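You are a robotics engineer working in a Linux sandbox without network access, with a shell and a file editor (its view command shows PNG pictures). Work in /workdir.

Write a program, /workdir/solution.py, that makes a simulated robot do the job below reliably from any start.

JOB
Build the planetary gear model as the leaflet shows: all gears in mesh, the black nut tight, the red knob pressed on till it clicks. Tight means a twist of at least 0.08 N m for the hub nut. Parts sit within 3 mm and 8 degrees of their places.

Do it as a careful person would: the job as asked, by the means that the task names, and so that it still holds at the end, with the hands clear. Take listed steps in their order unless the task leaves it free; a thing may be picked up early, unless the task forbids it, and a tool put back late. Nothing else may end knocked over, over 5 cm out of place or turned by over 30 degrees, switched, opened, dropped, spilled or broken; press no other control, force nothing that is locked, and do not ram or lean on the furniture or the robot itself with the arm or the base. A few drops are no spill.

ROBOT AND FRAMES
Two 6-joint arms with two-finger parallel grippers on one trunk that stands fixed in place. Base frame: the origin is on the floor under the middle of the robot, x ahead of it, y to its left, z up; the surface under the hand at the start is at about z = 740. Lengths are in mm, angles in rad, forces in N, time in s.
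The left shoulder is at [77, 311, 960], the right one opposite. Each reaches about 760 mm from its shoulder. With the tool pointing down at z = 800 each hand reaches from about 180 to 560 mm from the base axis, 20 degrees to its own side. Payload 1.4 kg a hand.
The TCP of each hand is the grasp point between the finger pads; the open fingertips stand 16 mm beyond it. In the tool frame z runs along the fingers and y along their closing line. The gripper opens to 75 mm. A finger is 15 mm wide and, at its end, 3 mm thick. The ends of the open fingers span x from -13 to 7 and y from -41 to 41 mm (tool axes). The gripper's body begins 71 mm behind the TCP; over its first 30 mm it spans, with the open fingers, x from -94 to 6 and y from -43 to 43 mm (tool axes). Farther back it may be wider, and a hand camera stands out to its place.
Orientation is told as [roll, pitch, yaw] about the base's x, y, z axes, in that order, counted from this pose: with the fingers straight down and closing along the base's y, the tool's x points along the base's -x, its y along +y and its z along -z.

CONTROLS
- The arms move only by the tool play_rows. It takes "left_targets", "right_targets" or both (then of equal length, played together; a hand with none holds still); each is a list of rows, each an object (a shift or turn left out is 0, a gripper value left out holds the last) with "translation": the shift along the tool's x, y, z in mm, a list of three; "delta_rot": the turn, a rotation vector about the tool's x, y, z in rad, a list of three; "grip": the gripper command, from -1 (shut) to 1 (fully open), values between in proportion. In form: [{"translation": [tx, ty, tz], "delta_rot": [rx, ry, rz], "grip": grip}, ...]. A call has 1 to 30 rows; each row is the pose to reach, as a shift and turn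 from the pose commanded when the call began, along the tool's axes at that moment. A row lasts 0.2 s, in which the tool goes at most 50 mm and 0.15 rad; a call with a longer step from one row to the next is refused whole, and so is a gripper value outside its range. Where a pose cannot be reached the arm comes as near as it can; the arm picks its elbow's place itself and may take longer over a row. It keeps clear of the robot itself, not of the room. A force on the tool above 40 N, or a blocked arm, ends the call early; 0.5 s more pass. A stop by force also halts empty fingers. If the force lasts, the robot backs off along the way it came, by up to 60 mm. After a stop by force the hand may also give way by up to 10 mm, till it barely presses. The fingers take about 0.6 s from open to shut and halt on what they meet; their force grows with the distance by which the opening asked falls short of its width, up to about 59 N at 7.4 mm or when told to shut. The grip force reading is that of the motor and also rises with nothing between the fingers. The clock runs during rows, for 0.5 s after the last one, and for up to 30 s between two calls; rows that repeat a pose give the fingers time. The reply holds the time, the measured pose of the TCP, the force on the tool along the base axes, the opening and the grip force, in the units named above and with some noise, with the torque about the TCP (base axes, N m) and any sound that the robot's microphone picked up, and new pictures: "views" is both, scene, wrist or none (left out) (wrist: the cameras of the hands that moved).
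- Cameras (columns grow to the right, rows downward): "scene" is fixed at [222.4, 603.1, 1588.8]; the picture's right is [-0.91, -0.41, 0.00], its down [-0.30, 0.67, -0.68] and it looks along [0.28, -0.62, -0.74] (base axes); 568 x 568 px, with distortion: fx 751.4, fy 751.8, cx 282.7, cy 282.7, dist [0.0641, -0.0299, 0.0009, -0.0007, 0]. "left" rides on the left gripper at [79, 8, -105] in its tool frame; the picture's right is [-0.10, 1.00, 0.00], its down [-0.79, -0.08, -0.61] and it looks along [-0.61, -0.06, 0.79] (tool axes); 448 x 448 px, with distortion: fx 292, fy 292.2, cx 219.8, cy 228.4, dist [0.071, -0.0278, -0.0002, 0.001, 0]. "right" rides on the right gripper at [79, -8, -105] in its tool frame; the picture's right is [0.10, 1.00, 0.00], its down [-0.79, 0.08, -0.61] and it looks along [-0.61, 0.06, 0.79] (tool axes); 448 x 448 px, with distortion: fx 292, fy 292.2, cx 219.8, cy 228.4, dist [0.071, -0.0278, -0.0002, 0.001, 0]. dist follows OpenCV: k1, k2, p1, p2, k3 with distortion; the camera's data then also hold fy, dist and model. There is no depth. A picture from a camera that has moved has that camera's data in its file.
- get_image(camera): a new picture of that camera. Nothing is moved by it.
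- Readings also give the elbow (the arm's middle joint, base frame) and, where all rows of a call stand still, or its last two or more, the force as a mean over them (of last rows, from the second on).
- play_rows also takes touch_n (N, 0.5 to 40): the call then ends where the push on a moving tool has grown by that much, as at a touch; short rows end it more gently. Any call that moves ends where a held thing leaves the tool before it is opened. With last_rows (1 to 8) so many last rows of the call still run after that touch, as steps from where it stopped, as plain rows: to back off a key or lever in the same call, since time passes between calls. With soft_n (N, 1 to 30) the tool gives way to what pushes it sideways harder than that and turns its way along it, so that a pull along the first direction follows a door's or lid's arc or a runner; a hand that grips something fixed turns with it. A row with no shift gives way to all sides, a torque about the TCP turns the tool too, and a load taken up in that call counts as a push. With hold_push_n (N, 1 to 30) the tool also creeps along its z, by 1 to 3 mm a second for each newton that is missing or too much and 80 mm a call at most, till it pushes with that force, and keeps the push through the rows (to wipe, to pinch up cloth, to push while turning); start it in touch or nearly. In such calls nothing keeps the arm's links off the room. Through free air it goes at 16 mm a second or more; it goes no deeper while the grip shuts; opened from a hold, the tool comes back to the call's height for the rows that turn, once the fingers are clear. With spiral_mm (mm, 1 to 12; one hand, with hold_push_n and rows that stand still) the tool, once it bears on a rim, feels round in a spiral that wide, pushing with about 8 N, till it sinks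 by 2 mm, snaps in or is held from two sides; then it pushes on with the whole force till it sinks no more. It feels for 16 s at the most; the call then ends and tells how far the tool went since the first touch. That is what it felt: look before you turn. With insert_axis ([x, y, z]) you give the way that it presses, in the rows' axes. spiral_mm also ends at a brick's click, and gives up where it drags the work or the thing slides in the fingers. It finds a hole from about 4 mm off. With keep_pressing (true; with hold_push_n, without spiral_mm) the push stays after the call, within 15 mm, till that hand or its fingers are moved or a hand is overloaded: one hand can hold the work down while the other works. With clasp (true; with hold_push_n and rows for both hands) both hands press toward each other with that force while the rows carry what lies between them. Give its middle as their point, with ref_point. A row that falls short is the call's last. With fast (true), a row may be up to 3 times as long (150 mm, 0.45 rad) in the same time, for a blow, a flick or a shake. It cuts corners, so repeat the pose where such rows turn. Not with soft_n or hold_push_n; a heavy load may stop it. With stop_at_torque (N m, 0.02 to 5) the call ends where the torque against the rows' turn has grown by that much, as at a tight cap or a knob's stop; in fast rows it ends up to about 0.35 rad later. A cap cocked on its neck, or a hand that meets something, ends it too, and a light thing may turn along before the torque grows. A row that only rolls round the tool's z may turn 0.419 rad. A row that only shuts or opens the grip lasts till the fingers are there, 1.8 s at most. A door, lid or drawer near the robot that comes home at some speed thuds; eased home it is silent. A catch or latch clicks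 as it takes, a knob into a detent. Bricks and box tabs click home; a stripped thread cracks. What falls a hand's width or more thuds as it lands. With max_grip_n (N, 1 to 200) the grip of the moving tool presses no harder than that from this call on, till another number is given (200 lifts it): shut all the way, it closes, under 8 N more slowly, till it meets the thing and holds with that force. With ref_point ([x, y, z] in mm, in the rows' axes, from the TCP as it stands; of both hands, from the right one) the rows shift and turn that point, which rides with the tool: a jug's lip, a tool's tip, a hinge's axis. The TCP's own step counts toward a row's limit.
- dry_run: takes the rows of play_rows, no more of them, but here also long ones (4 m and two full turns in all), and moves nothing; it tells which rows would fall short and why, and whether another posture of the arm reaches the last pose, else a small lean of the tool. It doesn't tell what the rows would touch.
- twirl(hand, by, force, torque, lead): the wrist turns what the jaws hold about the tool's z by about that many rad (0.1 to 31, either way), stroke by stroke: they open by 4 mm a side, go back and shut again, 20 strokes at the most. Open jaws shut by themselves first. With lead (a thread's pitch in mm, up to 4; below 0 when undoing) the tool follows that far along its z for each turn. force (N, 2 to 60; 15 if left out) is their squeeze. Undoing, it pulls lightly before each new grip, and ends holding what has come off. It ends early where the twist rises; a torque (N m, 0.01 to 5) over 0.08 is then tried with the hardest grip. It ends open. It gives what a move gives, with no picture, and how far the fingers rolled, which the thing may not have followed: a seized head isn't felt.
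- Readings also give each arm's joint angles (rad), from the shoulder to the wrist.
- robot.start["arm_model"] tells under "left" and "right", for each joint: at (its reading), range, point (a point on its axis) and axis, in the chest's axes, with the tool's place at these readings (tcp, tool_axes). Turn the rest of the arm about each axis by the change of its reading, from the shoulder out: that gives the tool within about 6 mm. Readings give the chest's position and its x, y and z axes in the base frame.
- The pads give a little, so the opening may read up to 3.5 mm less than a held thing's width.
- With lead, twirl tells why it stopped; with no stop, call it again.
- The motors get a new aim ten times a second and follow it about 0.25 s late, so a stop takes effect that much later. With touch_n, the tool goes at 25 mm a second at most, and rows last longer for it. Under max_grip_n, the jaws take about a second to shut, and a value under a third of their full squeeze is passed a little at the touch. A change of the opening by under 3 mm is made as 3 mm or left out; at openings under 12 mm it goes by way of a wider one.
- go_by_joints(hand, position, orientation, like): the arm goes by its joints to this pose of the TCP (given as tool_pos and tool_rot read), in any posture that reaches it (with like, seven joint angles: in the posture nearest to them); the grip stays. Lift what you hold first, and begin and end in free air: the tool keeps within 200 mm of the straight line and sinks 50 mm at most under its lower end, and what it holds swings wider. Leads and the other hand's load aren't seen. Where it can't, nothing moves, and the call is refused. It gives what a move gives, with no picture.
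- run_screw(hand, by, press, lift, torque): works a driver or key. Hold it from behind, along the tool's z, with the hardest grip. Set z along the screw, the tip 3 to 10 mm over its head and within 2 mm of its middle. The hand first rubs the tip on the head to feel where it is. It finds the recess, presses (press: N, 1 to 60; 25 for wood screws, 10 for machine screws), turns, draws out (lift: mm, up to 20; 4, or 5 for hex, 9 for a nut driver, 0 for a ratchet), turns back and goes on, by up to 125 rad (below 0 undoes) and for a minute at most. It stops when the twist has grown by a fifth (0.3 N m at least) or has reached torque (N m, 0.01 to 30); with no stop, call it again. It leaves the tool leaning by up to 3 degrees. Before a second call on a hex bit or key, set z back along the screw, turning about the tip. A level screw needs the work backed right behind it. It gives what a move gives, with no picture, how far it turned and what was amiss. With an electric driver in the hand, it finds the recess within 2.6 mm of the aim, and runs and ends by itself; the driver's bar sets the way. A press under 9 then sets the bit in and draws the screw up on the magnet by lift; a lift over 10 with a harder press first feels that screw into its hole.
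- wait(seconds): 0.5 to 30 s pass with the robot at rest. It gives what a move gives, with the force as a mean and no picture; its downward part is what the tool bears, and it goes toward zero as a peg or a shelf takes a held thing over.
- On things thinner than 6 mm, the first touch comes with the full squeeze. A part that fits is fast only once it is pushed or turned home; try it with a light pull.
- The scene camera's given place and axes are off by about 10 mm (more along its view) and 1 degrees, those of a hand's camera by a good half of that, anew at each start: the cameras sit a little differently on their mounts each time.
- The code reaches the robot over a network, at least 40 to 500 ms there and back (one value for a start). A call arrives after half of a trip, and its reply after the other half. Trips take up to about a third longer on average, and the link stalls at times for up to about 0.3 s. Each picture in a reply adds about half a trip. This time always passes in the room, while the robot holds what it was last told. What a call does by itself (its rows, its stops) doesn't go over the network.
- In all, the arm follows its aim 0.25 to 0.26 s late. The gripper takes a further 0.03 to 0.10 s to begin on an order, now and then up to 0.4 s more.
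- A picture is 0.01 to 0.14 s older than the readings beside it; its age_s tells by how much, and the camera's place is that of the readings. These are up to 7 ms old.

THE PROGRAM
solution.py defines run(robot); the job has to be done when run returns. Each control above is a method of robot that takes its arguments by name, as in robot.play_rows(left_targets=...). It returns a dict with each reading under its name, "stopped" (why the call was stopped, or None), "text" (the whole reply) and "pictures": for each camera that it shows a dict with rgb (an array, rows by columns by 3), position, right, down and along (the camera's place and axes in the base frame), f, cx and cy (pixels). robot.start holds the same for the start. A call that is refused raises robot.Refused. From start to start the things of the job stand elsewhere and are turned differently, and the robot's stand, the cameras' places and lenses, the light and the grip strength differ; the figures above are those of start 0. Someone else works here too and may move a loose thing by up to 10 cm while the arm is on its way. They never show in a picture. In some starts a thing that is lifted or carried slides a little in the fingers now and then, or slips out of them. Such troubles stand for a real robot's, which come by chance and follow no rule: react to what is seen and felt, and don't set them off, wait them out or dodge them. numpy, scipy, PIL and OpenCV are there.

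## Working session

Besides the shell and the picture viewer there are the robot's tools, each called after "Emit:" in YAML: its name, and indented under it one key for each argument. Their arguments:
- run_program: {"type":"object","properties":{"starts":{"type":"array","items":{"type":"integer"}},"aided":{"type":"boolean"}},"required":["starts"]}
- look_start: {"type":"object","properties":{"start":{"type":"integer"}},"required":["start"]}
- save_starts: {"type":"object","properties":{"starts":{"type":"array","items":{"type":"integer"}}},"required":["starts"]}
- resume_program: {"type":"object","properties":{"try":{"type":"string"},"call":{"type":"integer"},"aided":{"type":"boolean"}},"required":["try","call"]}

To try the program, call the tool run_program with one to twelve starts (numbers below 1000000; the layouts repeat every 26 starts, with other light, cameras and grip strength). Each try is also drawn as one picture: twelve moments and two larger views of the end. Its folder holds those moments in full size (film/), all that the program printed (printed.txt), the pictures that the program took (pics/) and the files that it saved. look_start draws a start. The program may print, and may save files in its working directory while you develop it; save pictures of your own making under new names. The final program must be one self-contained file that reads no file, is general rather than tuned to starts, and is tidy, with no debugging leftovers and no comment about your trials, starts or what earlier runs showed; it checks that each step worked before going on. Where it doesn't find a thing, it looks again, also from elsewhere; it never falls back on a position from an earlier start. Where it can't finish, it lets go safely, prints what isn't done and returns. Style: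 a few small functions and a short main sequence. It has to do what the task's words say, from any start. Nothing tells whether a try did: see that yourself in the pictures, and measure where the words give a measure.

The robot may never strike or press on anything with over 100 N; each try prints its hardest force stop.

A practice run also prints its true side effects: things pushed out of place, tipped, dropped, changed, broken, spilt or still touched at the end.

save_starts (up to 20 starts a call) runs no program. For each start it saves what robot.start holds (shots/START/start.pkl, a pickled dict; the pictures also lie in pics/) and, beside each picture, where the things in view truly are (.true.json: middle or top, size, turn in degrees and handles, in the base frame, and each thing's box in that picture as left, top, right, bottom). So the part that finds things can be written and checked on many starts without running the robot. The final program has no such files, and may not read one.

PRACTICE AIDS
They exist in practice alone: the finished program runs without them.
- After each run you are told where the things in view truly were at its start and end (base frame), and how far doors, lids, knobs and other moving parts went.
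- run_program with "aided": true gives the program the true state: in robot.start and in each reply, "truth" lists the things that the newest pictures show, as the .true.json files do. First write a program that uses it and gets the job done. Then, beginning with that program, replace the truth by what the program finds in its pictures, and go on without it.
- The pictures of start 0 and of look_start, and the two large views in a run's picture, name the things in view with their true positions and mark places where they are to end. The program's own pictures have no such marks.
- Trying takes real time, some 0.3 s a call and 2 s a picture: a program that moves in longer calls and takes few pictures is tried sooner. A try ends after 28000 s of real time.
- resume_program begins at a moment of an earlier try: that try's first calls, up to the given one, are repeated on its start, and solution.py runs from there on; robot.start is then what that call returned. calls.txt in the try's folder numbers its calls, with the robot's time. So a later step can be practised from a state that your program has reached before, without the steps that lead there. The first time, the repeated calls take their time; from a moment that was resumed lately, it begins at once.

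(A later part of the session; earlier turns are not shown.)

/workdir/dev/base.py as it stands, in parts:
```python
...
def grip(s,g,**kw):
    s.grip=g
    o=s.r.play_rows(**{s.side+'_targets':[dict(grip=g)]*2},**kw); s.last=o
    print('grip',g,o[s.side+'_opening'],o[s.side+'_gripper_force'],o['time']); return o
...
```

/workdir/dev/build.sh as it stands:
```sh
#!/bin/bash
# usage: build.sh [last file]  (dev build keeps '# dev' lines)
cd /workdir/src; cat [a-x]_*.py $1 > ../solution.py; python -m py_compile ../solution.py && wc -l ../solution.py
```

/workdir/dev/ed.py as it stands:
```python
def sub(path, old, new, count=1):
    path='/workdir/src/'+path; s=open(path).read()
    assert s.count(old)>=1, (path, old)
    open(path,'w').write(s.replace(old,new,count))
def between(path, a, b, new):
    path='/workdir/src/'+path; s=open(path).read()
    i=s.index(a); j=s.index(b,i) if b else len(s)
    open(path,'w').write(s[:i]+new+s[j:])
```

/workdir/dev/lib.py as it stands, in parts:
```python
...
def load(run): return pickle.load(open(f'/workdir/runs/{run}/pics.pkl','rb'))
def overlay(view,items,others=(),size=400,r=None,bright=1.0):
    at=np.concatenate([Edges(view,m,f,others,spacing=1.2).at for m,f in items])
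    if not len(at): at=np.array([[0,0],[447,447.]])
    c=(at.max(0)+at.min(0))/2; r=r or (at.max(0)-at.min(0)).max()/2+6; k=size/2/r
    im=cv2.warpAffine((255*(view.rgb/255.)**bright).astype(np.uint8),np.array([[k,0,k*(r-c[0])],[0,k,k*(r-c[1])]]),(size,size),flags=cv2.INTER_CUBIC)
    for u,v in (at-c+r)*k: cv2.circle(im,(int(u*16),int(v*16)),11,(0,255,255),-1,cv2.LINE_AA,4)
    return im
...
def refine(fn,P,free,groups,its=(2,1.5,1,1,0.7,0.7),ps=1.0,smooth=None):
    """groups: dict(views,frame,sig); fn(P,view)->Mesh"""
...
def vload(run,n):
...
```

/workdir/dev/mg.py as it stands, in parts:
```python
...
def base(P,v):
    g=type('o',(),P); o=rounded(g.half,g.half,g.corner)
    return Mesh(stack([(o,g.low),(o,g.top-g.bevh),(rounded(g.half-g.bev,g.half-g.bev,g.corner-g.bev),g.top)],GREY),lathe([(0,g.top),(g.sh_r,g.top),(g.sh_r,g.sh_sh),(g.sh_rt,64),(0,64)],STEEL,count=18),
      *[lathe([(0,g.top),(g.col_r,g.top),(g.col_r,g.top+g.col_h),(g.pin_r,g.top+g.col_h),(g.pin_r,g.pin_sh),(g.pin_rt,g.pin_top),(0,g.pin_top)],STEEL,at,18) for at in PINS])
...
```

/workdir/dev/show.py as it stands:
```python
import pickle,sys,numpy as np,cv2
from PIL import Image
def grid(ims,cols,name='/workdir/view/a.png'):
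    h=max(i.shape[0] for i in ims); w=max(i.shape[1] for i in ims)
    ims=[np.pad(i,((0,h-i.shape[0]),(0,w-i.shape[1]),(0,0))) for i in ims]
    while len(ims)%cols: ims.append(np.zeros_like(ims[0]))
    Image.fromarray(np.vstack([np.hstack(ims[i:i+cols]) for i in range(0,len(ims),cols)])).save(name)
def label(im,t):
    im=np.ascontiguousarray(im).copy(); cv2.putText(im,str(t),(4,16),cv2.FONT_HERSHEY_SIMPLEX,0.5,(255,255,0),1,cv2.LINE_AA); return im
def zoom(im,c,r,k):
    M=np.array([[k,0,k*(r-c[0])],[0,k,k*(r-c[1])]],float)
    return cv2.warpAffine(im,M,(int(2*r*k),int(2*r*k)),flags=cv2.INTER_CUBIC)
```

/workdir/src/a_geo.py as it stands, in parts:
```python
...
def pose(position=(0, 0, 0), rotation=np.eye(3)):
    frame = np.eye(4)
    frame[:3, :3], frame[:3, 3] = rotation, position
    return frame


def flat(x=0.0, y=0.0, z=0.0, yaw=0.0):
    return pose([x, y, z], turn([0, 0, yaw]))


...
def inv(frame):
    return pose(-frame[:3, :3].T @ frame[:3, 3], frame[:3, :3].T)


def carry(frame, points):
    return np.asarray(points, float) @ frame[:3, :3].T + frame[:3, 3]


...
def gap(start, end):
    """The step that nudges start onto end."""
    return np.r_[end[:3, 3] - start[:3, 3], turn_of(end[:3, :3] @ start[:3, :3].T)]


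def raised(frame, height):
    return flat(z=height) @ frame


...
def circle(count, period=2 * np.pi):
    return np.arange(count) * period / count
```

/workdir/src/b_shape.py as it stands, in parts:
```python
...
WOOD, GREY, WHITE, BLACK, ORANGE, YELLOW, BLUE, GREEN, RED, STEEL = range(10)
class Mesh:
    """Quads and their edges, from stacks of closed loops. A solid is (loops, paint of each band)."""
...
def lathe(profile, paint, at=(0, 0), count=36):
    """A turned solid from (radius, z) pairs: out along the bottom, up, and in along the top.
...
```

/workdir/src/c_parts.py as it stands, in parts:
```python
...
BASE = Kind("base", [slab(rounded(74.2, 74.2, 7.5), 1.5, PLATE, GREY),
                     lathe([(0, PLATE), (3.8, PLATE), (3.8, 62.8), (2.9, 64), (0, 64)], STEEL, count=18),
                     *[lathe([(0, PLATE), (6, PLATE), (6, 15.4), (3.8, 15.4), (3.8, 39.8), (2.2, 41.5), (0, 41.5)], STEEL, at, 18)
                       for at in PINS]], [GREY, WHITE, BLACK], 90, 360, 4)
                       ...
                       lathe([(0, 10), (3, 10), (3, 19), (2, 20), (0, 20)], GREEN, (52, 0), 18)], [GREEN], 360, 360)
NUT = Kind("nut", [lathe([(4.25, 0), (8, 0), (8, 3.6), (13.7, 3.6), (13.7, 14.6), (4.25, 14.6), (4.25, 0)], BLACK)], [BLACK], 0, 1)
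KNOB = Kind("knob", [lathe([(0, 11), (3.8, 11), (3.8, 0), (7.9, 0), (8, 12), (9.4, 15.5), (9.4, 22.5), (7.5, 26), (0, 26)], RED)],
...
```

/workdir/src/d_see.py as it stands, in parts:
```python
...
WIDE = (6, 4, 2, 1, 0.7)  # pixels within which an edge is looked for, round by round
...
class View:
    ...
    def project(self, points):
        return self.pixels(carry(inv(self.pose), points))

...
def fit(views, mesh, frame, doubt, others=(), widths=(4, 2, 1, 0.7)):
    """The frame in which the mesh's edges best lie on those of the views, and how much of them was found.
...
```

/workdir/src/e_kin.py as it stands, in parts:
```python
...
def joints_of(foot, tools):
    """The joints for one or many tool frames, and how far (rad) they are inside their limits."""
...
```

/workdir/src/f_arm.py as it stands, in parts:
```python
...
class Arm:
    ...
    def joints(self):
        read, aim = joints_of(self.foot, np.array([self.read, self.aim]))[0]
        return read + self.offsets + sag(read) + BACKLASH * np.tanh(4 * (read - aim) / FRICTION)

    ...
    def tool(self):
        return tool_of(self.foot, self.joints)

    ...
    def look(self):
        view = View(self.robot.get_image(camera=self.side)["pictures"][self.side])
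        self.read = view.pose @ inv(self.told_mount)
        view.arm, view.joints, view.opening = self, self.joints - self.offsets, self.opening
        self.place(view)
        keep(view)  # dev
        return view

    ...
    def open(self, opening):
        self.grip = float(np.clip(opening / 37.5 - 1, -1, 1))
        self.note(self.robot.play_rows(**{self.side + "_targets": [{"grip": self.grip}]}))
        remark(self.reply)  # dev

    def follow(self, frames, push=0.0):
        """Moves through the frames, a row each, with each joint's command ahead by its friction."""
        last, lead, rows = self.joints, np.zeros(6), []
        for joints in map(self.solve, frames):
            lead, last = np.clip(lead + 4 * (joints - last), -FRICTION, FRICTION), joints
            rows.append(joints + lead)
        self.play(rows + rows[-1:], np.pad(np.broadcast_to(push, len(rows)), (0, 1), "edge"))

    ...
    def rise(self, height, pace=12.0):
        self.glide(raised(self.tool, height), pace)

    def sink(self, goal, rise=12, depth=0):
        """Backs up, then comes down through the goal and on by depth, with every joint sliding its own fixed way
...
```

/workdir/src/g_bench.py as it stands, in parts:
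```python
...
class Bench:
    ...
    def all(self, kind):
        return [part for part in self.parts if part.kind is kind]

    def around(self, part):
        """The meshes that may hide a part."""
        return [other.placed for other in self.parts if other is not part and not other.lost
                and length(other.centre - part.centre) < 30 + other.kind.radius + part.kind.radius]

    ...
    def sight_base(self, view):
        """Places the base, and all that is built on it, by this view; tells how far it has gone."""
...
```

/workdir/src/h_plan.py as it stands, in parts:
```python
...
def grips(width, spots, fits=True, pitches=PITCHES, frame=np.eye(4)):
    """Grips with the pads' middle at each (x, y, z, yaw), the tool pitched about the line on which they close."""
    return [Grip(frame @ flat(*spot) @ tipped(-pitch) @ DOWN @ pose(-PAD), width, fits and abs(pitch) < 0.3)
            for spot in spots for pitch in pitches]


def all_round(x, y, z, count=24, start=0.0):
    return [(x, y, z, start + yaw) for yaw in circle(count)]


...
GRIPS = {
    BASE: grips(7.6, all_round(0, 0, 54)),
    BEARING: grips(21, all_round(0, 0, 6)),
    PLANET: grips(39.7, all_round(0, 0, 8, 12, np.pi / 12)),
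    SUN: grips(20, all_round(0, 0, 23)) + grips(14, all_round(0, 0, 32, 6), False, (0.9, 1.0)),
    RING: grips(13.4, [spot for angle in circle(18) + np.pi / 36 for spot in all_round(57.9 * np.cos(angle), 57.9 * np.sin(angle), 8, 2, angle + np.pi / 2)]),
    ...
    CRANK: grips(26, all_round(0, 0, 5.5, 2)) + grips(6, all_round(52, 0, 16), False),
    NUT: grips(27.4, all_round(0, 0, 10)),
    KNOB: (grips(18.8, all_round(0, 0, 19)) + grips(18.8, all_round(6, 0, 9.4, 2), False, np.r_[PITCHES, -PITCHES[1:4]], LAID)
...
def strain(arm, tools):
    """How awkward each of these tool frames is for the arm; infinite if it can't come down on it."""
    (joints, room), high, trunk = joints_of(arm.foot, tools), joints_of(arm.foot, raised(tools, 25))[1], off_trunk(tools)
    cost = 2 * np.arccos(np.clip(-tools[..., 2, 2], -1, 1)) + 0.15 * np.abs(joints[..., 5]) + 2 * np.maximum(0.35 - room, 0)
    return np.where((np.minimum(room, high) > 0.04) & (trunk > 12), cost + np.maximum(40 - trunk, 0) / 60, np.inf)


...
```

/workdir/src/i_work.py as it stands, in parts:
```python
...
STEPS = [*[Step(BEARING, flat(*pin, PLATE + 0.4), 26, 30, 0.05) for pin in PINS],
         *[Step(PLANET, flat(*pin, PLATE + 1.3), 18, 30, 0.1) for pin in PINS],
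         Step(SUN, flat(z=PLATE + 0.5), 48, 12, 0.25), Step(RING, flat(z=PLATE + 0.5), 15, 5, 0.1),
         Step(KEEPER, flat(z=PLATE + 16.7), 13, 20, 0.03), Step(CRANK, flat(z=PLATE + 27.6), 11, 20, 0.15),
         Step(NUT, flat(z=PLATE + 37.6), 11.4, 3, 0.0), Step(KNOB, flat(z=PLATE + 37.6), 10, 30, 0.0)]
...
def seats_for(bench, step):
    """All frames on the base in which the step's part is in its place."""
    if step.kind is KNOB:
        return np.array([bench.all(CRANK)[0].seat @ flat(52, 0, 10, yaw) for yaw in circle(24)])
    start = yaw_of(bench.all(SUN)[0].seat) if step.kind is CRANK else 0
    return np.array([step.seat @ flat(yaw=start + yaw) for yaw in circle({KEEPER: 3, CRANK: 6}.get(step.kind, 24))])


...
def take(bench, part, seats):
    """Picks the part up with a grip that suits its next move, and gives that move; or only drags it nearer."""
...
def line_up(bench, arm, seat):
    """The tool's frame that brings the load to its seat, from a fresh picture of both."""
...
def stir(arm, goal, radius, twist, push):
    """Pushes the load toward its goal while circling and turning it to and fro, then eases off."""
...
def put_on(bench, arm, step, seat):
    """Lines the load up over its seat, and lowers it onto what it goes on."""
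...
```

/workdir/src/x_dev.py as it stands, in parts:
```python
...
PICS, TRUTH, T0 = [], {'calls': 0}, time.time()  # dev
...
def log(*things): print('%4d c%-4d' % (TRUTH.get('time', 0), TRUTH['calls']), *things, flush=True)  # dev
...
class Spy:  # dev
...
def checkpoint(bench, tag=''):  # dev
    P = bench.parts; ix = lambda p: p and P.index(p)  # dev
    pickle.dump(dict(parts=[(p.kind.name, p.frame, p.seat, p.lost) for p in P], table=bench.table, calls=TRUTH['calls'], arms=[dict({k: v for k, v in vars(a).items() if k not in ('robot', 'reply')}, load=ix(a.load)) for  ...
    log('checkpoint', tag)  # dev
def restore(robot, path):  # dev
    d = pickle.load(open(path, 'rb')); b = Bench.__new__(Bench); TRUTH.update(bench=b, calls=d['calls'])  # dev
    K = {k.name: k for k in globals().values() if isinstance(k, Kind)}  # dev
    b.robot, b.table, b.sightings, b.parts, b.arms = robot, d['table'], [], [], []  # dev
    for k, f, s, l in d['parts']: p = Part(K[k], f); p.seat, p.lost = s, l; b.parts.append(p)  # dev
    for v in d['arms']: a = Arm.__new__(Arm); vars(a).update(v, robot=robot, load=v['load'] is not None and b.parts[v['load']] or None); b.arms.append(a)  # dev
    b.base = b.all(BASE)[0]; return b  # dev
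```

View /workdir/view/a.png

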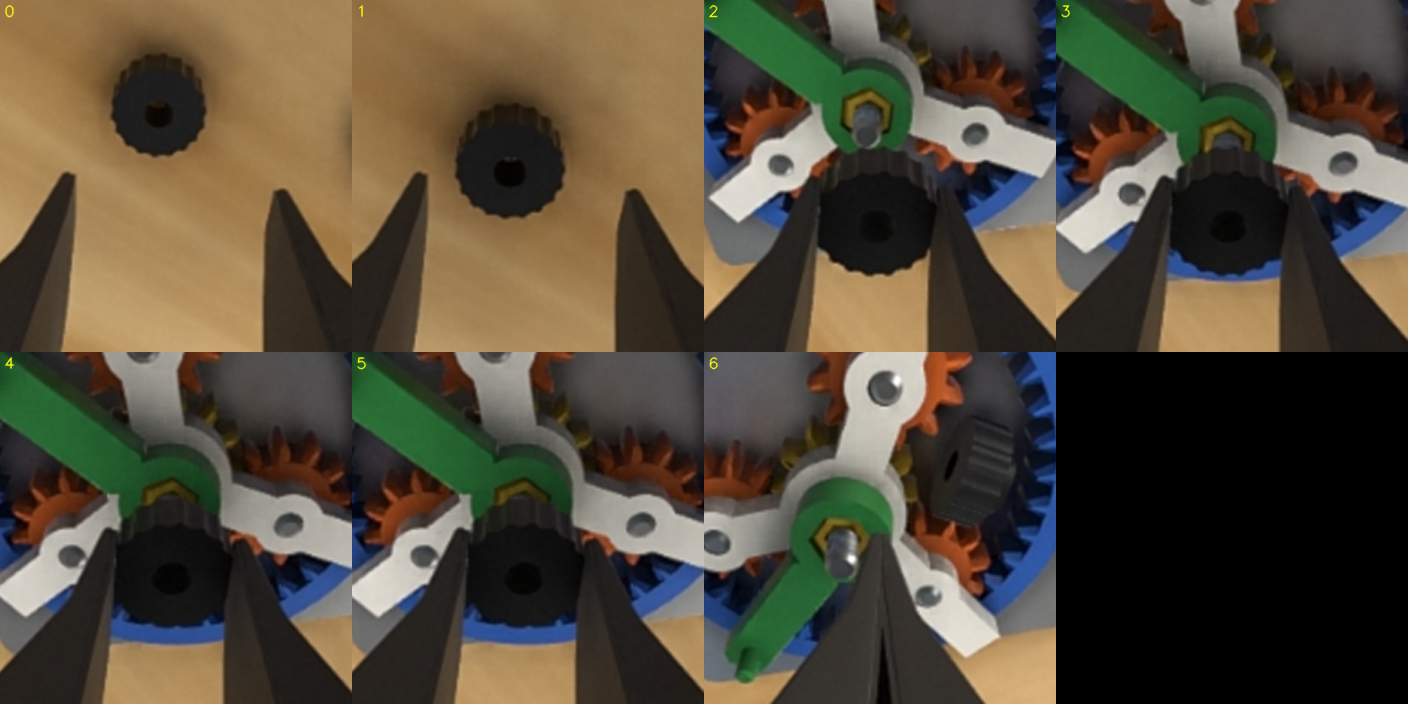

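```bash
cd /workdir && python -c "
import json
for t in json.load(open('shots/3/pics/000_scene.true.json'))['things']: print(t)
" 2>&1 | cut -c1-400 | head -30
cd dev && cat > mn.py <<'E'
from lib import *
R='018_start3'
ims=[]
for n in (0,1,2,3,4,6):
    v=vload(R,n)
    c={0:None}.get(n)
    nut=[p for p in v.parts if p.kind is NUT][0]
    f=v.load.frame if v.load else nut.frame
    px=v.project(carry(f,NUT.middle))
    if n==6:
        t=[t for t in v.d['truth'] if t['name']=='hub nut'][0]; b=t['box'] if 'box' in t else None; print(t)
        px=np.array([(b[0]+b[2])/2,(b[1]+b[3])/2])
    ims.append(label(zoom((255*(v.rgb/255.)**0.55).astype(np.uint8),px,45,5),n))
grid(ims,3)
E
python mn.py
```

```text
{'name': 'gear base', 'centre': [327.0, 45.0, 772.0], 'size': [150.0, 150.0, 64.0], 'yaw': 162.0, 'tilt': 0, 'foot_top_z': [740.0, 804.0], 'box': [121, 309, 236, 387]}
{'name': 'ball bearing', 'centre': [466.0, 299.0, 752.0], 'size': [21.0, 21.0, 7.0], 'yaw': -85.0, 'tilt': 23, 'foot_top_z': [744.0, 760.0], 'box': [224, 230, 236, 241]}
{'name': 'planet gear', 'centre': [563.0, 365.0, 748.0], 'size': [40.0, 40.0, 16.0], 'yaw': -8.0, 'tilt': 0, 'foot_top_z': [740.0, 755.0], 'box': [259, 203, 280, 219]}
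{'name': 'ball bearing', 'centre': [460.0, 260.0, 755.0], 'size': [21.0, 21.0, 7.0], 'yaw': -90.0, 'tilt': 0, 'foot_top_z': [752.0, 759.0], 'box': [226, 241, 239, 251]}
{'name': 'planet gear', 'centre': [632.0, 412.0, 748.0], 'size': [40.0, 40.0, 16.0], 'yaw': 4.0, 'tilt': 0, 'foot_top_z': [740.0, 755.0], 'box': [285, 186, 306, 201]}
{'name': 'ball bearing', 'centre': [460.0, 208.0, 755.0], 'size': [21.0, 21.0, 7.0], 'yaw': -90.0, 'tilt': 0, 'foot_top_z': [752.0, 759.0], 'box': [234, 257, 247, 268]}
{'name': 'planet gear', 'centre': [621.0, -34.0, 748.0], 'size': [40.0, 40.0, 16.0], 'yaw': 80.0, 'tilt': 0, 'foot_top_z': [740.0, 755.0], 'box': [375, 324, 404, 348]}
{'name': 'sun gear', 'centre': [623.0, 125.0, 758.0], 'size': [41.0, 41.0, 37.0], 'yaw': -141.0, 'tilt': 0, 'foot_top_z': [740.0, 777.0], 'box': [335, 259, 360, 285]}
{'name': 'ring gear', 'centre': [613.0, -176.0, 747.0], 'size': [129.0, 129.0, 15.0], 'yaw': 17.0, 'tilt': 0, 'foot_top_z': [740.0, 755.0], 'box': [381, 367, 486, 452]}
{'name': 'three-armed keeper', 'centre': [551.0, 241.0, 744.0], 'size': [116.0, 100.0, 9.0], 'yaw': 87.0, 'tilt': 0, 'foot_top_z': [740.0, 749.0], 'box': [257, 225, 321, 264]}
{'name': 'crank arm', 'centre': [534.0, 27.0, 750.0], 'size': [73.0, 23.0, 20.0], 'yaw': 146.0, 'tilt': 0, 'foot_top_z': [740.0, 760.0], 'box': [295, 313, 343, 335]}
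{'name': 'hub nut', 'centre': [400.0, -107.0, 747.0], 'size': [27.0, 28.0, 15.0], 'yaw': 124.0, 'tilt': 0, 'foot_top_z': [740.0, 755.0], 'box': [249, 396, 271, 419]}
{'name': 'crank knob', 'centre': [370.0, -220.0, 749.0], 'size': [18.0, 19.0, 26.0], 'yaw': -80.0, 'tilt': 90, 'foot_top_z': [740.0, 758.0], 'box': [253, 473, 275, 500]}
{'name': 'hub nut', 'centre': [340.0, 78.0, 767.0], 'size': [27.0, 28.0, 15.0], 'yaw': -125.0, 'tilt': 90, 'foot_top_z': [754.0, 781.0]}Traceback (most recent call last):
  File "/workdir/dev/mn.py", line 12, in <module>
    px=np.array([(b[0]+b[2])/2,(b[1]+b[3])/2])
                  ~^^^
TypeError: 'NoneType' object is not subscriptable
```

View /workdir/view/a.png

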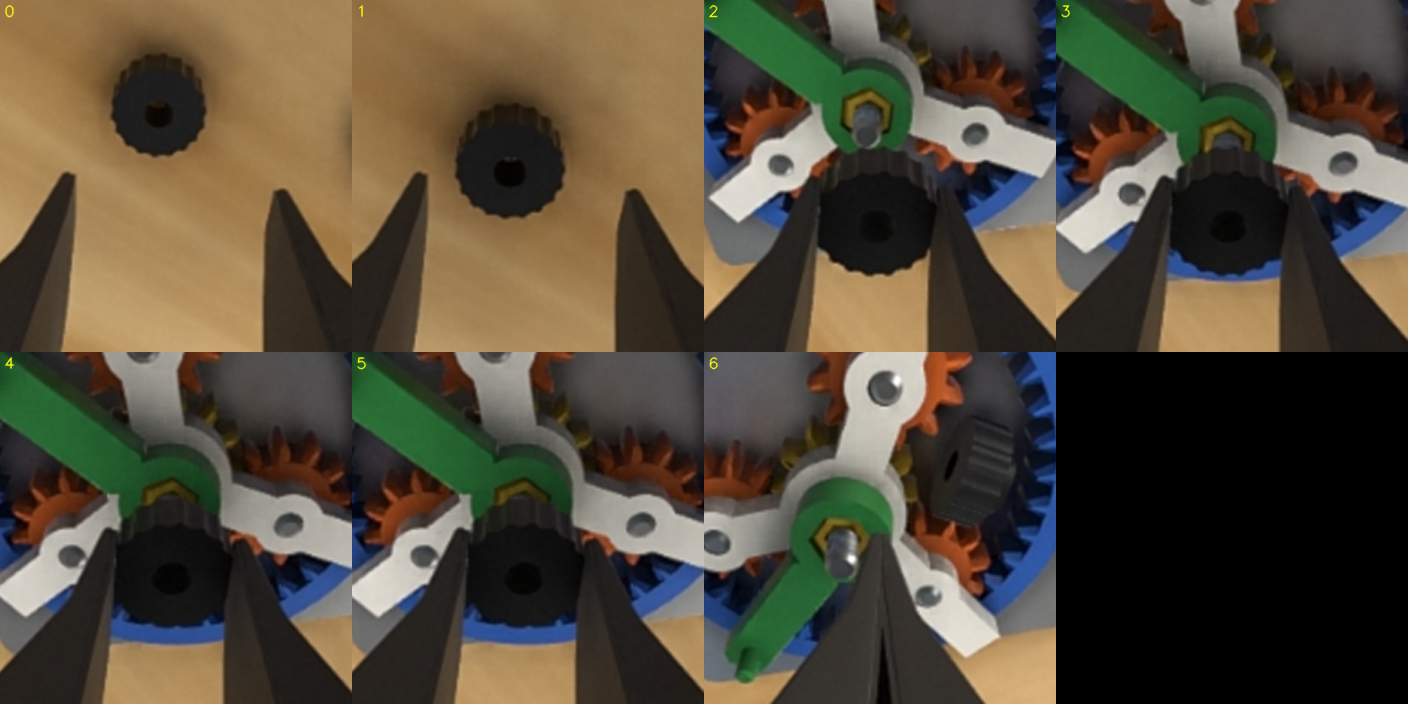

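```bash
cd /workdir/dev && cat > mn.py <<'E'
from lib import *
R='018_start3'
ims=[]
for n in (0,1,2,3,4,6):
    v=vload(R,n)
    nut=[p for p in v.parts if p.kind is NUT][0]
    f=v.load.frame if v.load else nut.frame
    px=v.project(carry(f,NUT.middle))
    if n==6:
        b=[p for p in v.parts if p.kind is BASE][0]
        px=v.project(b.frame[:3,3]+[13,34,27])
    ims.append(label(zoom((255*(v.rgb/255.)**0.55).astype(np.uint8),px,45,5),n))
grid(ims,3)
E
python mn.py
```

```text
(no output)
```

View /workdir/view/a.png

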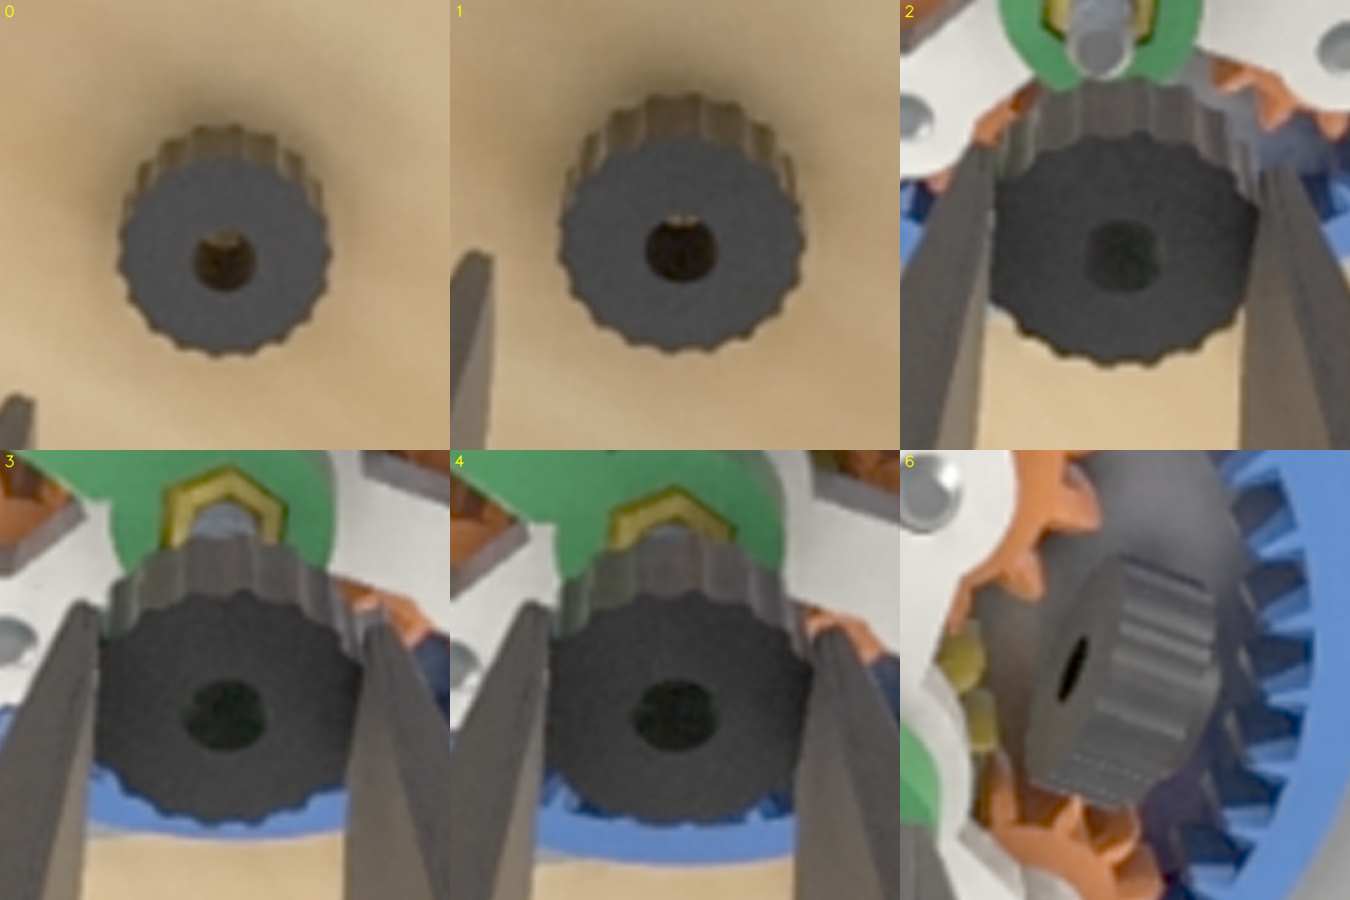

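```bash
cd /workdir/dev && cat > mn2.py <<'E'
from lib import *
R='018_start3'
vs=[vload(R,n) for n in range(6)]
def fn(P,v): return Mesh(lathe([(P['rh'],0),(8,0),(8,P['h0']),(P['r'],P['h0']),(P['r'],P['h1']),(P['rh'],P['h1']),(P['rh'],0)],BLACK))
P=dict(r=13.7,h0=3.6,h1=14.6,rh=4.25)
nut=[p for p in vs[2].parts if p.kind is NUT][0]
print(nut.frame[:3,3])
for zs in (0.01,3):
  for free in (['r','h0','rh'],[]):
    g=[dict(views=vs[:2],frame=flat(394,-119,740 if zs<1 else 744),sig=[5,5,zs,0.002,0.002,0.01])]
    Q=refine(fn,dict(P,h1=15),free,g,its=(4,3,2,1.5,1,1,0.7,0.7),ps=2); print(g[0]['frame'][:3,3])
g=[dict(views=vs[:2],frame=flat(394,-119,740),sig=[5,5,.01,0.002,0.002,0.01])]
Q=refine(fn,dict(P,h1=15),['r','h0','rh'],g,its=(4,3,2,1.5,1,1,0.7,0.7),ps=2)
ims=[overlay(v,[(fn(Q,v),g[0]['frame'])],bright=0.55,size=450) for v in vs[:2]]
g=[dict(views=vs[:2],frame=flat(394,-119,744),sig=[5,5,5,0.002,0.002,0.01])]
Q=refine(fn,dict(P,h1=15),['r','h0','rh'],g,its=(4,3,2,1.5,1,1,0.7,0.7),ps=2)
ims+=[overlay(v,[(fn(Q,v),g[0]['frame'])],bright=0.55,size=450) for v in vs[:2]]
grid(ims,2)
for v in vs: print(v.pose[:3,3], [p.frame[:3,3] for p in v.parts if p.kind is BASE])
E
python mn2.py; grep -n "nut" ../runs/01[4-7]*/printed.txt | cut -c1-260 | head -30; grep -n "noticed" ../runs/017_start3/printed.txt | cut -c1-200 | awk 'NR%2==0' | head -40
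```

```text
[ 393.85 -119.09  744.33]
r=14.11 h0=3.82 rh=4.29 w 0.55 rms 0.53
[ 395.94 -118.06  740.  ]
 w 0.49 rms 0.62
[ 395.93 -118.13  740.  ]
r=14.25 h0=3.94 rh=4.38 w 0.55 rms 0.52
[ 396.48 -117.7   738.69]
 w 0.53 rms 0.57
[ 394.66 -118.91  742.97]
r=14.11 h0=3.82 rh=4.29 w 0.55 rms 0.53
r=14.28 h0=3.91 rh=4.38 w 0.55 rms 0.52
[ 327.54 -164.11  934.19] [array([324.73,  33.75, 739.26])]
[ 326.42 -164.71  900.39] [array([324.73,  33.75, 739.26])]
[285.49 -36.72 962.01] [array([324.73,  33.75, 739.26])]
[287.33 -37.36 941.63] [array([325.5 ,  33.84, 739.89])]
[287.87 -35.76 935.72] [array([326.13,  35.22, 739.58])]
[287.41 -36.41 936.92] [array([326.35,  35.24, 738.61])]
../runs/014_start3/printed.txt:25: 104 c62   spot nut [('0.91', array([ 396., -119.])), ('0.84', array([ 397., -118.])), ('0.84', array([ 396., -118.])), ('0.83', array([ 398., -118.])), ('0.37', array([687., 674.]))]
../runs/014_start4/printed.txt:25: 119 c62   spot nut [('0.90', array([ 577., -234.])), ('0.78', array([ 572., -238.])), ('0.69', array([ 576., -238.])), ('0.61', array([ 574., -236.])), ('0.46', array([538., 639.])), ('0.40', array([638., 635.]))]
../runs/016_start15/printed.txt:25:  94 c62   spot nut [('0.91', array([549., -45.])), ('0.88', array([552., -48.])), ('0.84', array([548., -48.])), ('0.83', array([545., -46.])), ('0.83', array([550., -51.])), ('0.75', array([549., -51.]))]
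../runs/016_start3/printed.txt:25: 103 c62   spot nut [('0.92', array([ 395., -119.])), ('0.86', array([ 396., -119.])), ('0.84', array([ 395., -117.])), ('0.82', array([ 398., -118.])), ('0.37', array([687., 674.]))]
../runs/016_start4/printed.txt:25: 118 c62   spot nut [('0.90', array([ 578., -235.])), ('0.77', array([ 571., -239.])), ('0.70', array([ 576., -239.])), ('0.62', array([ 573., -235.])), ('0.45', array([537., 640.])), ('0.40', array([637., 635.]))]
../runs/017_start15/printed.txt:25:  97 c62   spot nut [('0.91', array([549., -46.])), ('0.87', array([551., -50.])), ('0.87', array([551., -48.])), ('0.85', array([550., -48.])), ('0.83', array([548., -50.])), ('0.76', array([548., -50.]))]
../runs/017_start3/printed.txt:25: 103 c62   spot nut [('0.94', array([ 395., -119.])), ('0.87', array([ 396., -119.])), ('0.83', array([ 395., -118.])), ('0.82', array([ 397., -119.])), ('0.37', array([689., 672.]))]
../runs/017_start4/printed.txt:25: 119 c62   spot nut [('0.91', array([ 577., -236.])), ('0.76', array([ 571., -238.])), ('0.70', array([ 576., -240.])), ('0.63', array([ 572., -236.])), ('0.46', array([536., 640.])), ('0.40', array([639., 639.]))]
40: 124 c70     noticed 28 bearing [461.4 196.  755.6] [-0.3  0.3  0.8] TRUE-me [-1.4 12.  -0.6] foot [752.0, 759.0] tilt 0 yaw -90.0
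77: 184 c100    noticed 38 keeper [566.  225.2 743.4] [-0.3 -0.5 -0.4] TRUE-me [-15.   15.8   0.6] foot [740.0, 749.0] tilt 0 yaw 87.0
87: 186 c103    noticed 39 bearing [463.6 247.6 754. ] [ 0.9  0.2 -0.2] TRUE-me [-3.6 12.4  1. ] foot [752.0, 759.0] tilt 0 yaw -90.0
123: 252 c134    noticed 49 bearing [469.6 287.5 750.3] [ 0.1  0.8 -0.5] TRUE-me [-3.6 11.5  1.7] foot [744.0, 760.0] tilt 23 yaw -85.0
155: 321 c165    noticed 59 planet [618.9 -48.1 748.9] [-0.2  0.3  0.3] TRUE-me [ 2.1 14.1 -0.9] foot [740.0, 755.0] tilt 0 yaw 80.0
166: 353 c182    noticed 62 planet [ 415.8 -341.2  748. ] [ 1.6 -0.  -0.3] TRUE-me [ 8.2 11.2  0. ] foot [740.0, 755.0] tilt 0 yaw 76.0
191: 407 c207    noticed 69 planet [568.8 350.4 747.1] [ 0.1 -1.9 -0.9] TRUE-me [-5.8 14.6  0.9] foot [740.0, 755.0] tilt 0 yaw -8.0
196: 409 c210    noticed 70 planet [569.  349.9 747.8] [ 0.2 -0.5  0.7] TRUE-me [-6.  15.1  0.2] foot [740.0, 755.0] tilt 0 yaw -8.0
222: 463 c237    noticed 78 planet [638.  396.3 747.9] [ 0.  -0.6  0. ] TRUE-me [-6.  15.7  0.1] foot [740.0, 755.0] tilt 0 yaw 4.0
233: 494 c254    noticed 81 planet [391.5 420.2 748.8] [ 1.2 -0.3 -0. ] TRUE-me [-6.5 10.8 -0.8] foot [740.0, 755.0] tilt 0 yaw 16.0
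259: 546 c281    noticed 89 sun [622.1 109.5 757.4] [-1.8  1.1 -0.7] TRUE-me [ 0.9 15.5  0.6] foot [740.0, 777.0] tilt 0 yaw -141.0
270: 580 c300    noticed 92 sun [399.8 427.5 759.5] [ 1.2  0.3 -0.5] TRUE-me [-6.8 10.5 -1.5] foot [740.0, 777.0] tilt 0 yaw -111.0
302: 649 c331    noticed 102 ring [ 609.1 -189.3  748.6] [-0.4 -0.4 -0.1] TRUE-me [ 3.9 13.3 -1.6] foot [740.0, 755.0] tilt 0 yaw 17.0
358: 767 c381    noticed 120 keeper [565.1 225.6 741. ] [-2.5 -0.  -3. ] TRUE-me [-14.1  15.4   3. ] foot [740.0, 749.0] tilt 0 yaw 87.0
382: 814 c406    noticed 127 crank [533.3  13.1 750.5] [-0.7 -0.3 -0.2] TRUE-me [ 0.7 13.9 -0.5] foot [740.0, 760.0] tilt 0 yaw 146.0
393: 849 c424    noticed 130 crank [370.1 459.3 750.8] [ 1.6 -0.9  0. ] TRUE-me [-8.1 10.7 -0.8] foot [740.0, 760.0] tilt 0 yaw 31.0
```

View /workdir/view/a.png

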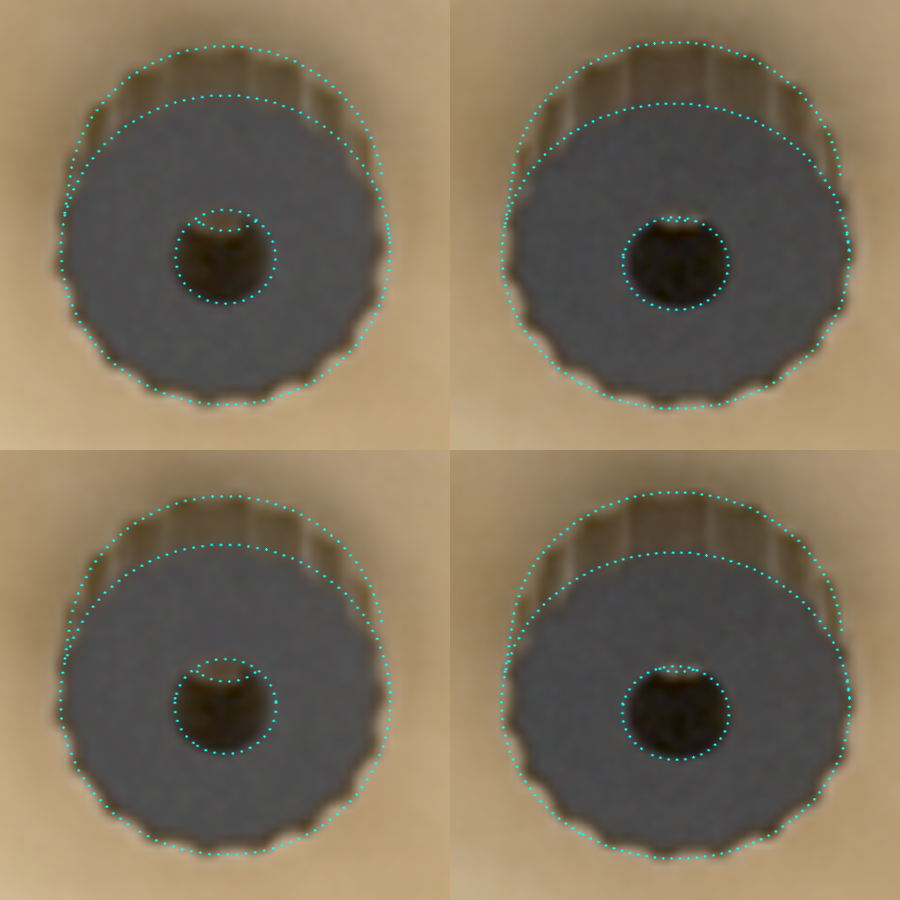

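```bash
cd /workdir/dev && python - <<'E'
from ed import *
sub('c_parts.py','lathe([(4.25, 0), (8, 0), (8, 3.6), (13.7, 3.6), (13.7, 14.6), (4.25, 14.6), (4.25, 0)], BLACK)','lathe([(4.3, 0), (8, 0), (8, 3.9), (14.1, 3.9), (14.1, 15), (4.3, 15), (4.3, 0)], BLACK)')
sub('h_plan.py','NUT: grips(27.4, all_round(0, 0, 10)),','NUT: grips(27.4, all_round(0, 0, 11)),')
E
cat > /workdir/src/z_res.py <<'E'
def tell(bench, arm, tag):
    v = arm.look()
    log(tag, v.number, 'tool', arm.tool[:3, 3], 'roll %.2f' % arm.joints[5], 'open', arm.opening, [(t['name'][:9], t['centre'], t['foot_top_z'], t['tilt'], t['yaw']) for t in TRUTH['truth'] if t['name'] in ('hub nut', 'gear base', 'crank arm')], arm.reply[arm.side + '_torque'])
    return v


def sweep(arm, frame, grip):
    """The part's frames along the longest clockwise stroke that the arm can give it with this grip."""
    frames = frame @ np.array([flat(yaw=yaw) for yaw in circle(60)])
    rolls = joints_of(arm.foot, frames @ grip)[0][:, 5]
    frames = frames[(-rolls).argsort()]
    runs = ndimage.label((strain(arm, frames @ grip) < np.inf) & (np.abs(-np.sort(-rolls)) < 1.85))[0]
    return frames[runs == np.bincount(runs)[1:].argmax() + 1]


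def run(robot):
    bench = restore(Spy(robot), '/workdir/runs/017_start3/c0444.pkl')
    step, part = STEPS[10], bench.all(NUT)[0]
    move = take(bench, part, seats_for(bench, step))
    arm = move.arm
    seat = inv(bench.base.frame) @ sweep(arm, move.goal, inv(arm.hold))[0]
    put_on(bench, arm, step, seat)
    goal = line_up(bench, arm, seat)
    log('nut', gap(bench.base.frame @ seat, arm.tool @ arm.hold))
    tell(bench, arm, 'on')
    stir(arm, raised(goal, 8), 2.5, 0.0, 3)
    goal = line_up(bench, arm, seat)
    log('nut', gap(bench.base.frame @ seat, arm.tool @ arm.hold))
    tell(bench, arm, 'stirred')
    checkpoint(bench, 'stirred')
    height = gap(goal, arm.tool)[2]
    frames = sweep(arm, raised(bench.base.frame @ seat, height), inv(arm.hold)) @ inv(arm.hold)
    for chunk in np.array_split(frames, 4):
        arm.follow(chunk, 3)
        log('   miss', gap(chunk[-1], arm.tool) * [1, 1, 1, 57, 57, 57])
        tell(bench, arm, 'turned')
    checkpoint(bench, 'turned')
    here = arm.tool
    arm.follow([raised(here, z) for z in (1, 2, 3, 4, 5, 6)], -2)
    log('   pulled', gap(here, arm.tool))
    tell(bench, arm, 'pulled')
    arm.follow([raised(here, z) for z in (4, 2, 0, 0)], 1)
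    tell(bench, arm, 'back')
    checkpoint(bench, 'back')
E
./build.sh z_res.py
```

```text
1393 ../solution.py
```

Emit:
resume_program:
  try: "017_start3"
  call: 444
  aided: true

```text
start 3: the program ran to its end; ended at 955 s after 35 calls; force stops 0; side effects: pg nut is still touched; picture: runs/019_start3/film.png
truly, at the start (base frame, mm): gear base middle [327.0, 45.0, 772.0], turned 162.0 degrees; ball bearing middle [466.0, 299.0, 752.0], turned -85.0 degrees; planet gear middle [563.0, 365.0, 748.0], turned -8.0 degrees; ball bearing middle [460.0, 260.0, 755.0], turned -90.0 degrees; planet gear middle [632.0, 412.0, 748.0], turned 4.0 degrees; ball bearing middle [460.0, 208.0, 755.0], turned -90.0 degrees; planet gear middle [621.0, -34.0, 748.0], turned 80.0 degrees; sun gear middle [623.0, 125.0, 758.0], turned -141.0 degrees; ring gear middle [613.0, -176.0, 747.0], turned 17.0 degrees; three-armed keeper middle [551.0, 241.0, 744.0], turned 87.0 degrees; crank arm middle [534.0, 27.0, 750.0], turned 146.0 degrees; hub nut middle [400.0, -107.0, 747.0], turned 124.0 degrees; crank knob middle [370.0, -220.0, 749.0], turned -80.0 degrees
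truly, at the end (base frame, mm): gear base middle [327.0, 43.0, 772.0], turned 161.0 degrees; planet gear middle [362.0, 50.0, 763.0], turned -127.0 degrees; planet gear middle [304.0, 71.0, 763.0], turned -66.0 degrees; planet gear middle [316.0, 10.0, 763.0], turned 153.0 degrees; sun gear middle [327.0, 44.0, 773.0], turned 175.0 degrees; ring gear middle [325.0, 45.0, 761.0], turned 122.0 degrees; three-armed keeper middle [318.0, 53.0, 775.0], turned 41.0 degrees; crank arm middle [337.0, 22.0, 790.0], turned -65.0 degrees; hub nut middle [327.0, 43.0, 806.0], turned 35.0 degrees; crank knob middle [370.0, -220.0, 749.0], turned -80.0 degrees
, ('hub nut', [327.0, 44.0, 807.0], [799.0, 815.0], 0, -108.0)] [0.3, 0.06, 0.01]
 939 c466    hold 6 [ 0.   0.  -0.1  0.1 -0.   0.1] 0.40
 939 c466    base 6 [-0.4 -0.9  0.7  0.  -0.  -0. ] 0.58
 939 c466  nut [-0.  -0.5  8.3  0.  -0.  -0. ]
 939 c467  stirred 7 tool [327.   33.9 820.5] roll 1.76 open 25.8 [('gear base', [327.0, 44.0, 772.0], [740.0, 804.0], 0, 162.0), ('crank arm', [337.0, 23.0, 790.0], [775.0, 804.0], 6, -64.0), ('hub nut', [327.0, 44.0, 807.0], [799.0, 815.0], 0, -109.0)] [0.02, -0.06, -0.08]
 939 c467  checkpoint stirred
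 942 c468     miss [-0.7 -0.6 -0.8 -0.1  0.2  0.8]
 942 c469  turned 8 tool [326.   33.7 819.4] roll 0.86 open 25.8 [('gear base', [327.0, 44.0, 772.0], [740.0, 804.0], 0, 162.0), ('crank arm', [337.0, 23.0, 790.0], [775.0, 804.0], 6, -64.0), ('hub nut', [327.0, 44.0, 807.0], [799.0, 814.0], 0, -162.0)] [-0.05, 0.16, 0.11]
 945 c470     miss [-0.9 -0.2 -1.  -0.1  0.3  0.9]
 945 c471  turned 9 tool [325.1  34.2 819.4] roll -0.00 open 25.8 [('gear base', [327.0, 44.0, 772.0], [740.0, 804.0], 0, 162.0), ('crank arm', [337.0, 23.0, 790.0], [775.0, 804.0], 6, -64.0), ('hub nut', [327.0, 44.0, 807.0], [799.0, 814.0], 0, 143.0)] [0.11, 0.19, 0.1]
 948 c472     miss [-0.7  0.4 -1.3 -0.1  0.   0.6]
 948 c473  turned 10 tool [325.2  35.1 819. ] roll -0.88 open 25.8 [('gear base', [327.0, 44.0, 772.0], [740.0, 804.0], 0, 162.0), ('crank arm', [337.0, 23.0, 790.0], [775.0, 804.0], 6, -64.0), ('hub nut', [327.0, 44.0, 806.0], [799.0, 814.0], 0, 89.0)] [0.05, 0.11, 0.1]
 951 c474     miss [-0.8  0.3 -1.2  0.2 -0.1  0.6]
 951 c475  turned 11 tool [325.7  35.6 818.7] roll -1.80 open 25.8 [('gear base', [327.0, 44.0, 772.0], [740.0, 804.0], 0, 162.0), ('crank arm', [337.0, 23.0, 790.0], [775.0, 804.0], 6, -64.0), ('hub nut', [327.0, 44.0, 806.0], [799.0, 814.0], 0, 35.0)] [-0.26, 0.21, 0.11]
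 951 c475  checkpoint turned
 953 c476     pulled [-0.7 -0.2  1.7 -0.   0.  -0. ]
 953 c477  pulled 12 tool [325.8  35.2 820.2] roll -1.80 open 25.8 [('gear base', [327.0, 44.0, 772.0], [740.0, 804.0], 0, 162.0), ('crank arm', [337.0, 22.0, 790.0], [776.0, 804.0], 6, -64.0), ('hub nut', [327.0, 44.0, 806.0], [799.0, 814.0], 0, 35.0)] [0.02, 0.23, 0.04]
 955 c479  back 13 tool [325.6  35.8 819.5] roll -1.80 open 25.8 [('gear base', [327.0, 43.0, 772.0], [740.0, 804.0], 0, 161.0), ('crank arm', [337.0, 22.0, 790.0], [775.0, 804.0], 6, -65.0), ('hub nut', [327.0, 43.0, 806.0], [799.0, 814.0], 0, 35.0)] [-0.12, 0.47, -0.03]
 955 c479  checkpoint back
```

```bash
cd /workdir/dev && python - <<'E'
s=open('/workdir/src/z_res.py').read()
s=s[:s.index('def run(robot)')]+'''def run(robot):
    bench = restore(Spy(robot), '/workdir/runs/019_start3/c0475.pkl')
    step, part = STEPS[10], bench.all(NUT)[0]
    arm = [arm for arm in bench.arms if arm.load][0]
    grip = GRIPS[NUT][0].frame
    height = (inv(bench.base.frame) @ arm.tool @ arm.hold)[2, 3]
    arm.load = None
    done = 0
    for stroke in range(14):
        arm.open(27.4 + 14)
        tools = sweep(arm, bench.base.frame @ flat(z=height), grip) @ grip
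        arm.follow(raised(tools[::-1], 4))
        view = tell(bench, arm, 'back')
        bench.sight_base(view)
        part.frame = bench.base.frame @ flat(z=height)
        frame, support = fit([view], NUT.mesh, part.frame, [0.3, 0.3, 2, 0.005, 0.005, 0.01], bench.around(part), WIDE[1:])
        height = (inv(bench.base.frame) @ frame)[2, 3]
        log('height %.2f %.2f' % (height, support))
        tools = sweep(arm, bench.base.frame @ flat(z=height), grip) @ grip
        arm.sink(tools[0], 10)
        log('   sunk', gap(tools[0], arm.tool) * [1, 1, 1, 57, 57, 57])
        arm.open(0)
        checkpoint(bench, 'shut')
        torques = []
        for chunk in np.array_split(tools, 6):
            arm.follow(chunk, 1)
            torques.append(arm.reply[arm.side + '_torque'][2])
            log('   miss', gap(chunk[-1], arm.tool) * [1, 1, 1, 57, 57, 57], torques[-1])
            if torques[-1] > 0.2:
                done += 1
                tell(bench, arm, 'tight?')
                if done > 1: break
        if done > 1: break
    arm.open(45)
    arm.rise(40)
    tell(bench, arm, 'end')
    checkpoint(bench, 'end')
'''
open('/workdir/src/z_res.py','w').write(s)
E
./build.sh z_res.py
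```

```text
1401 ../solution.py
```

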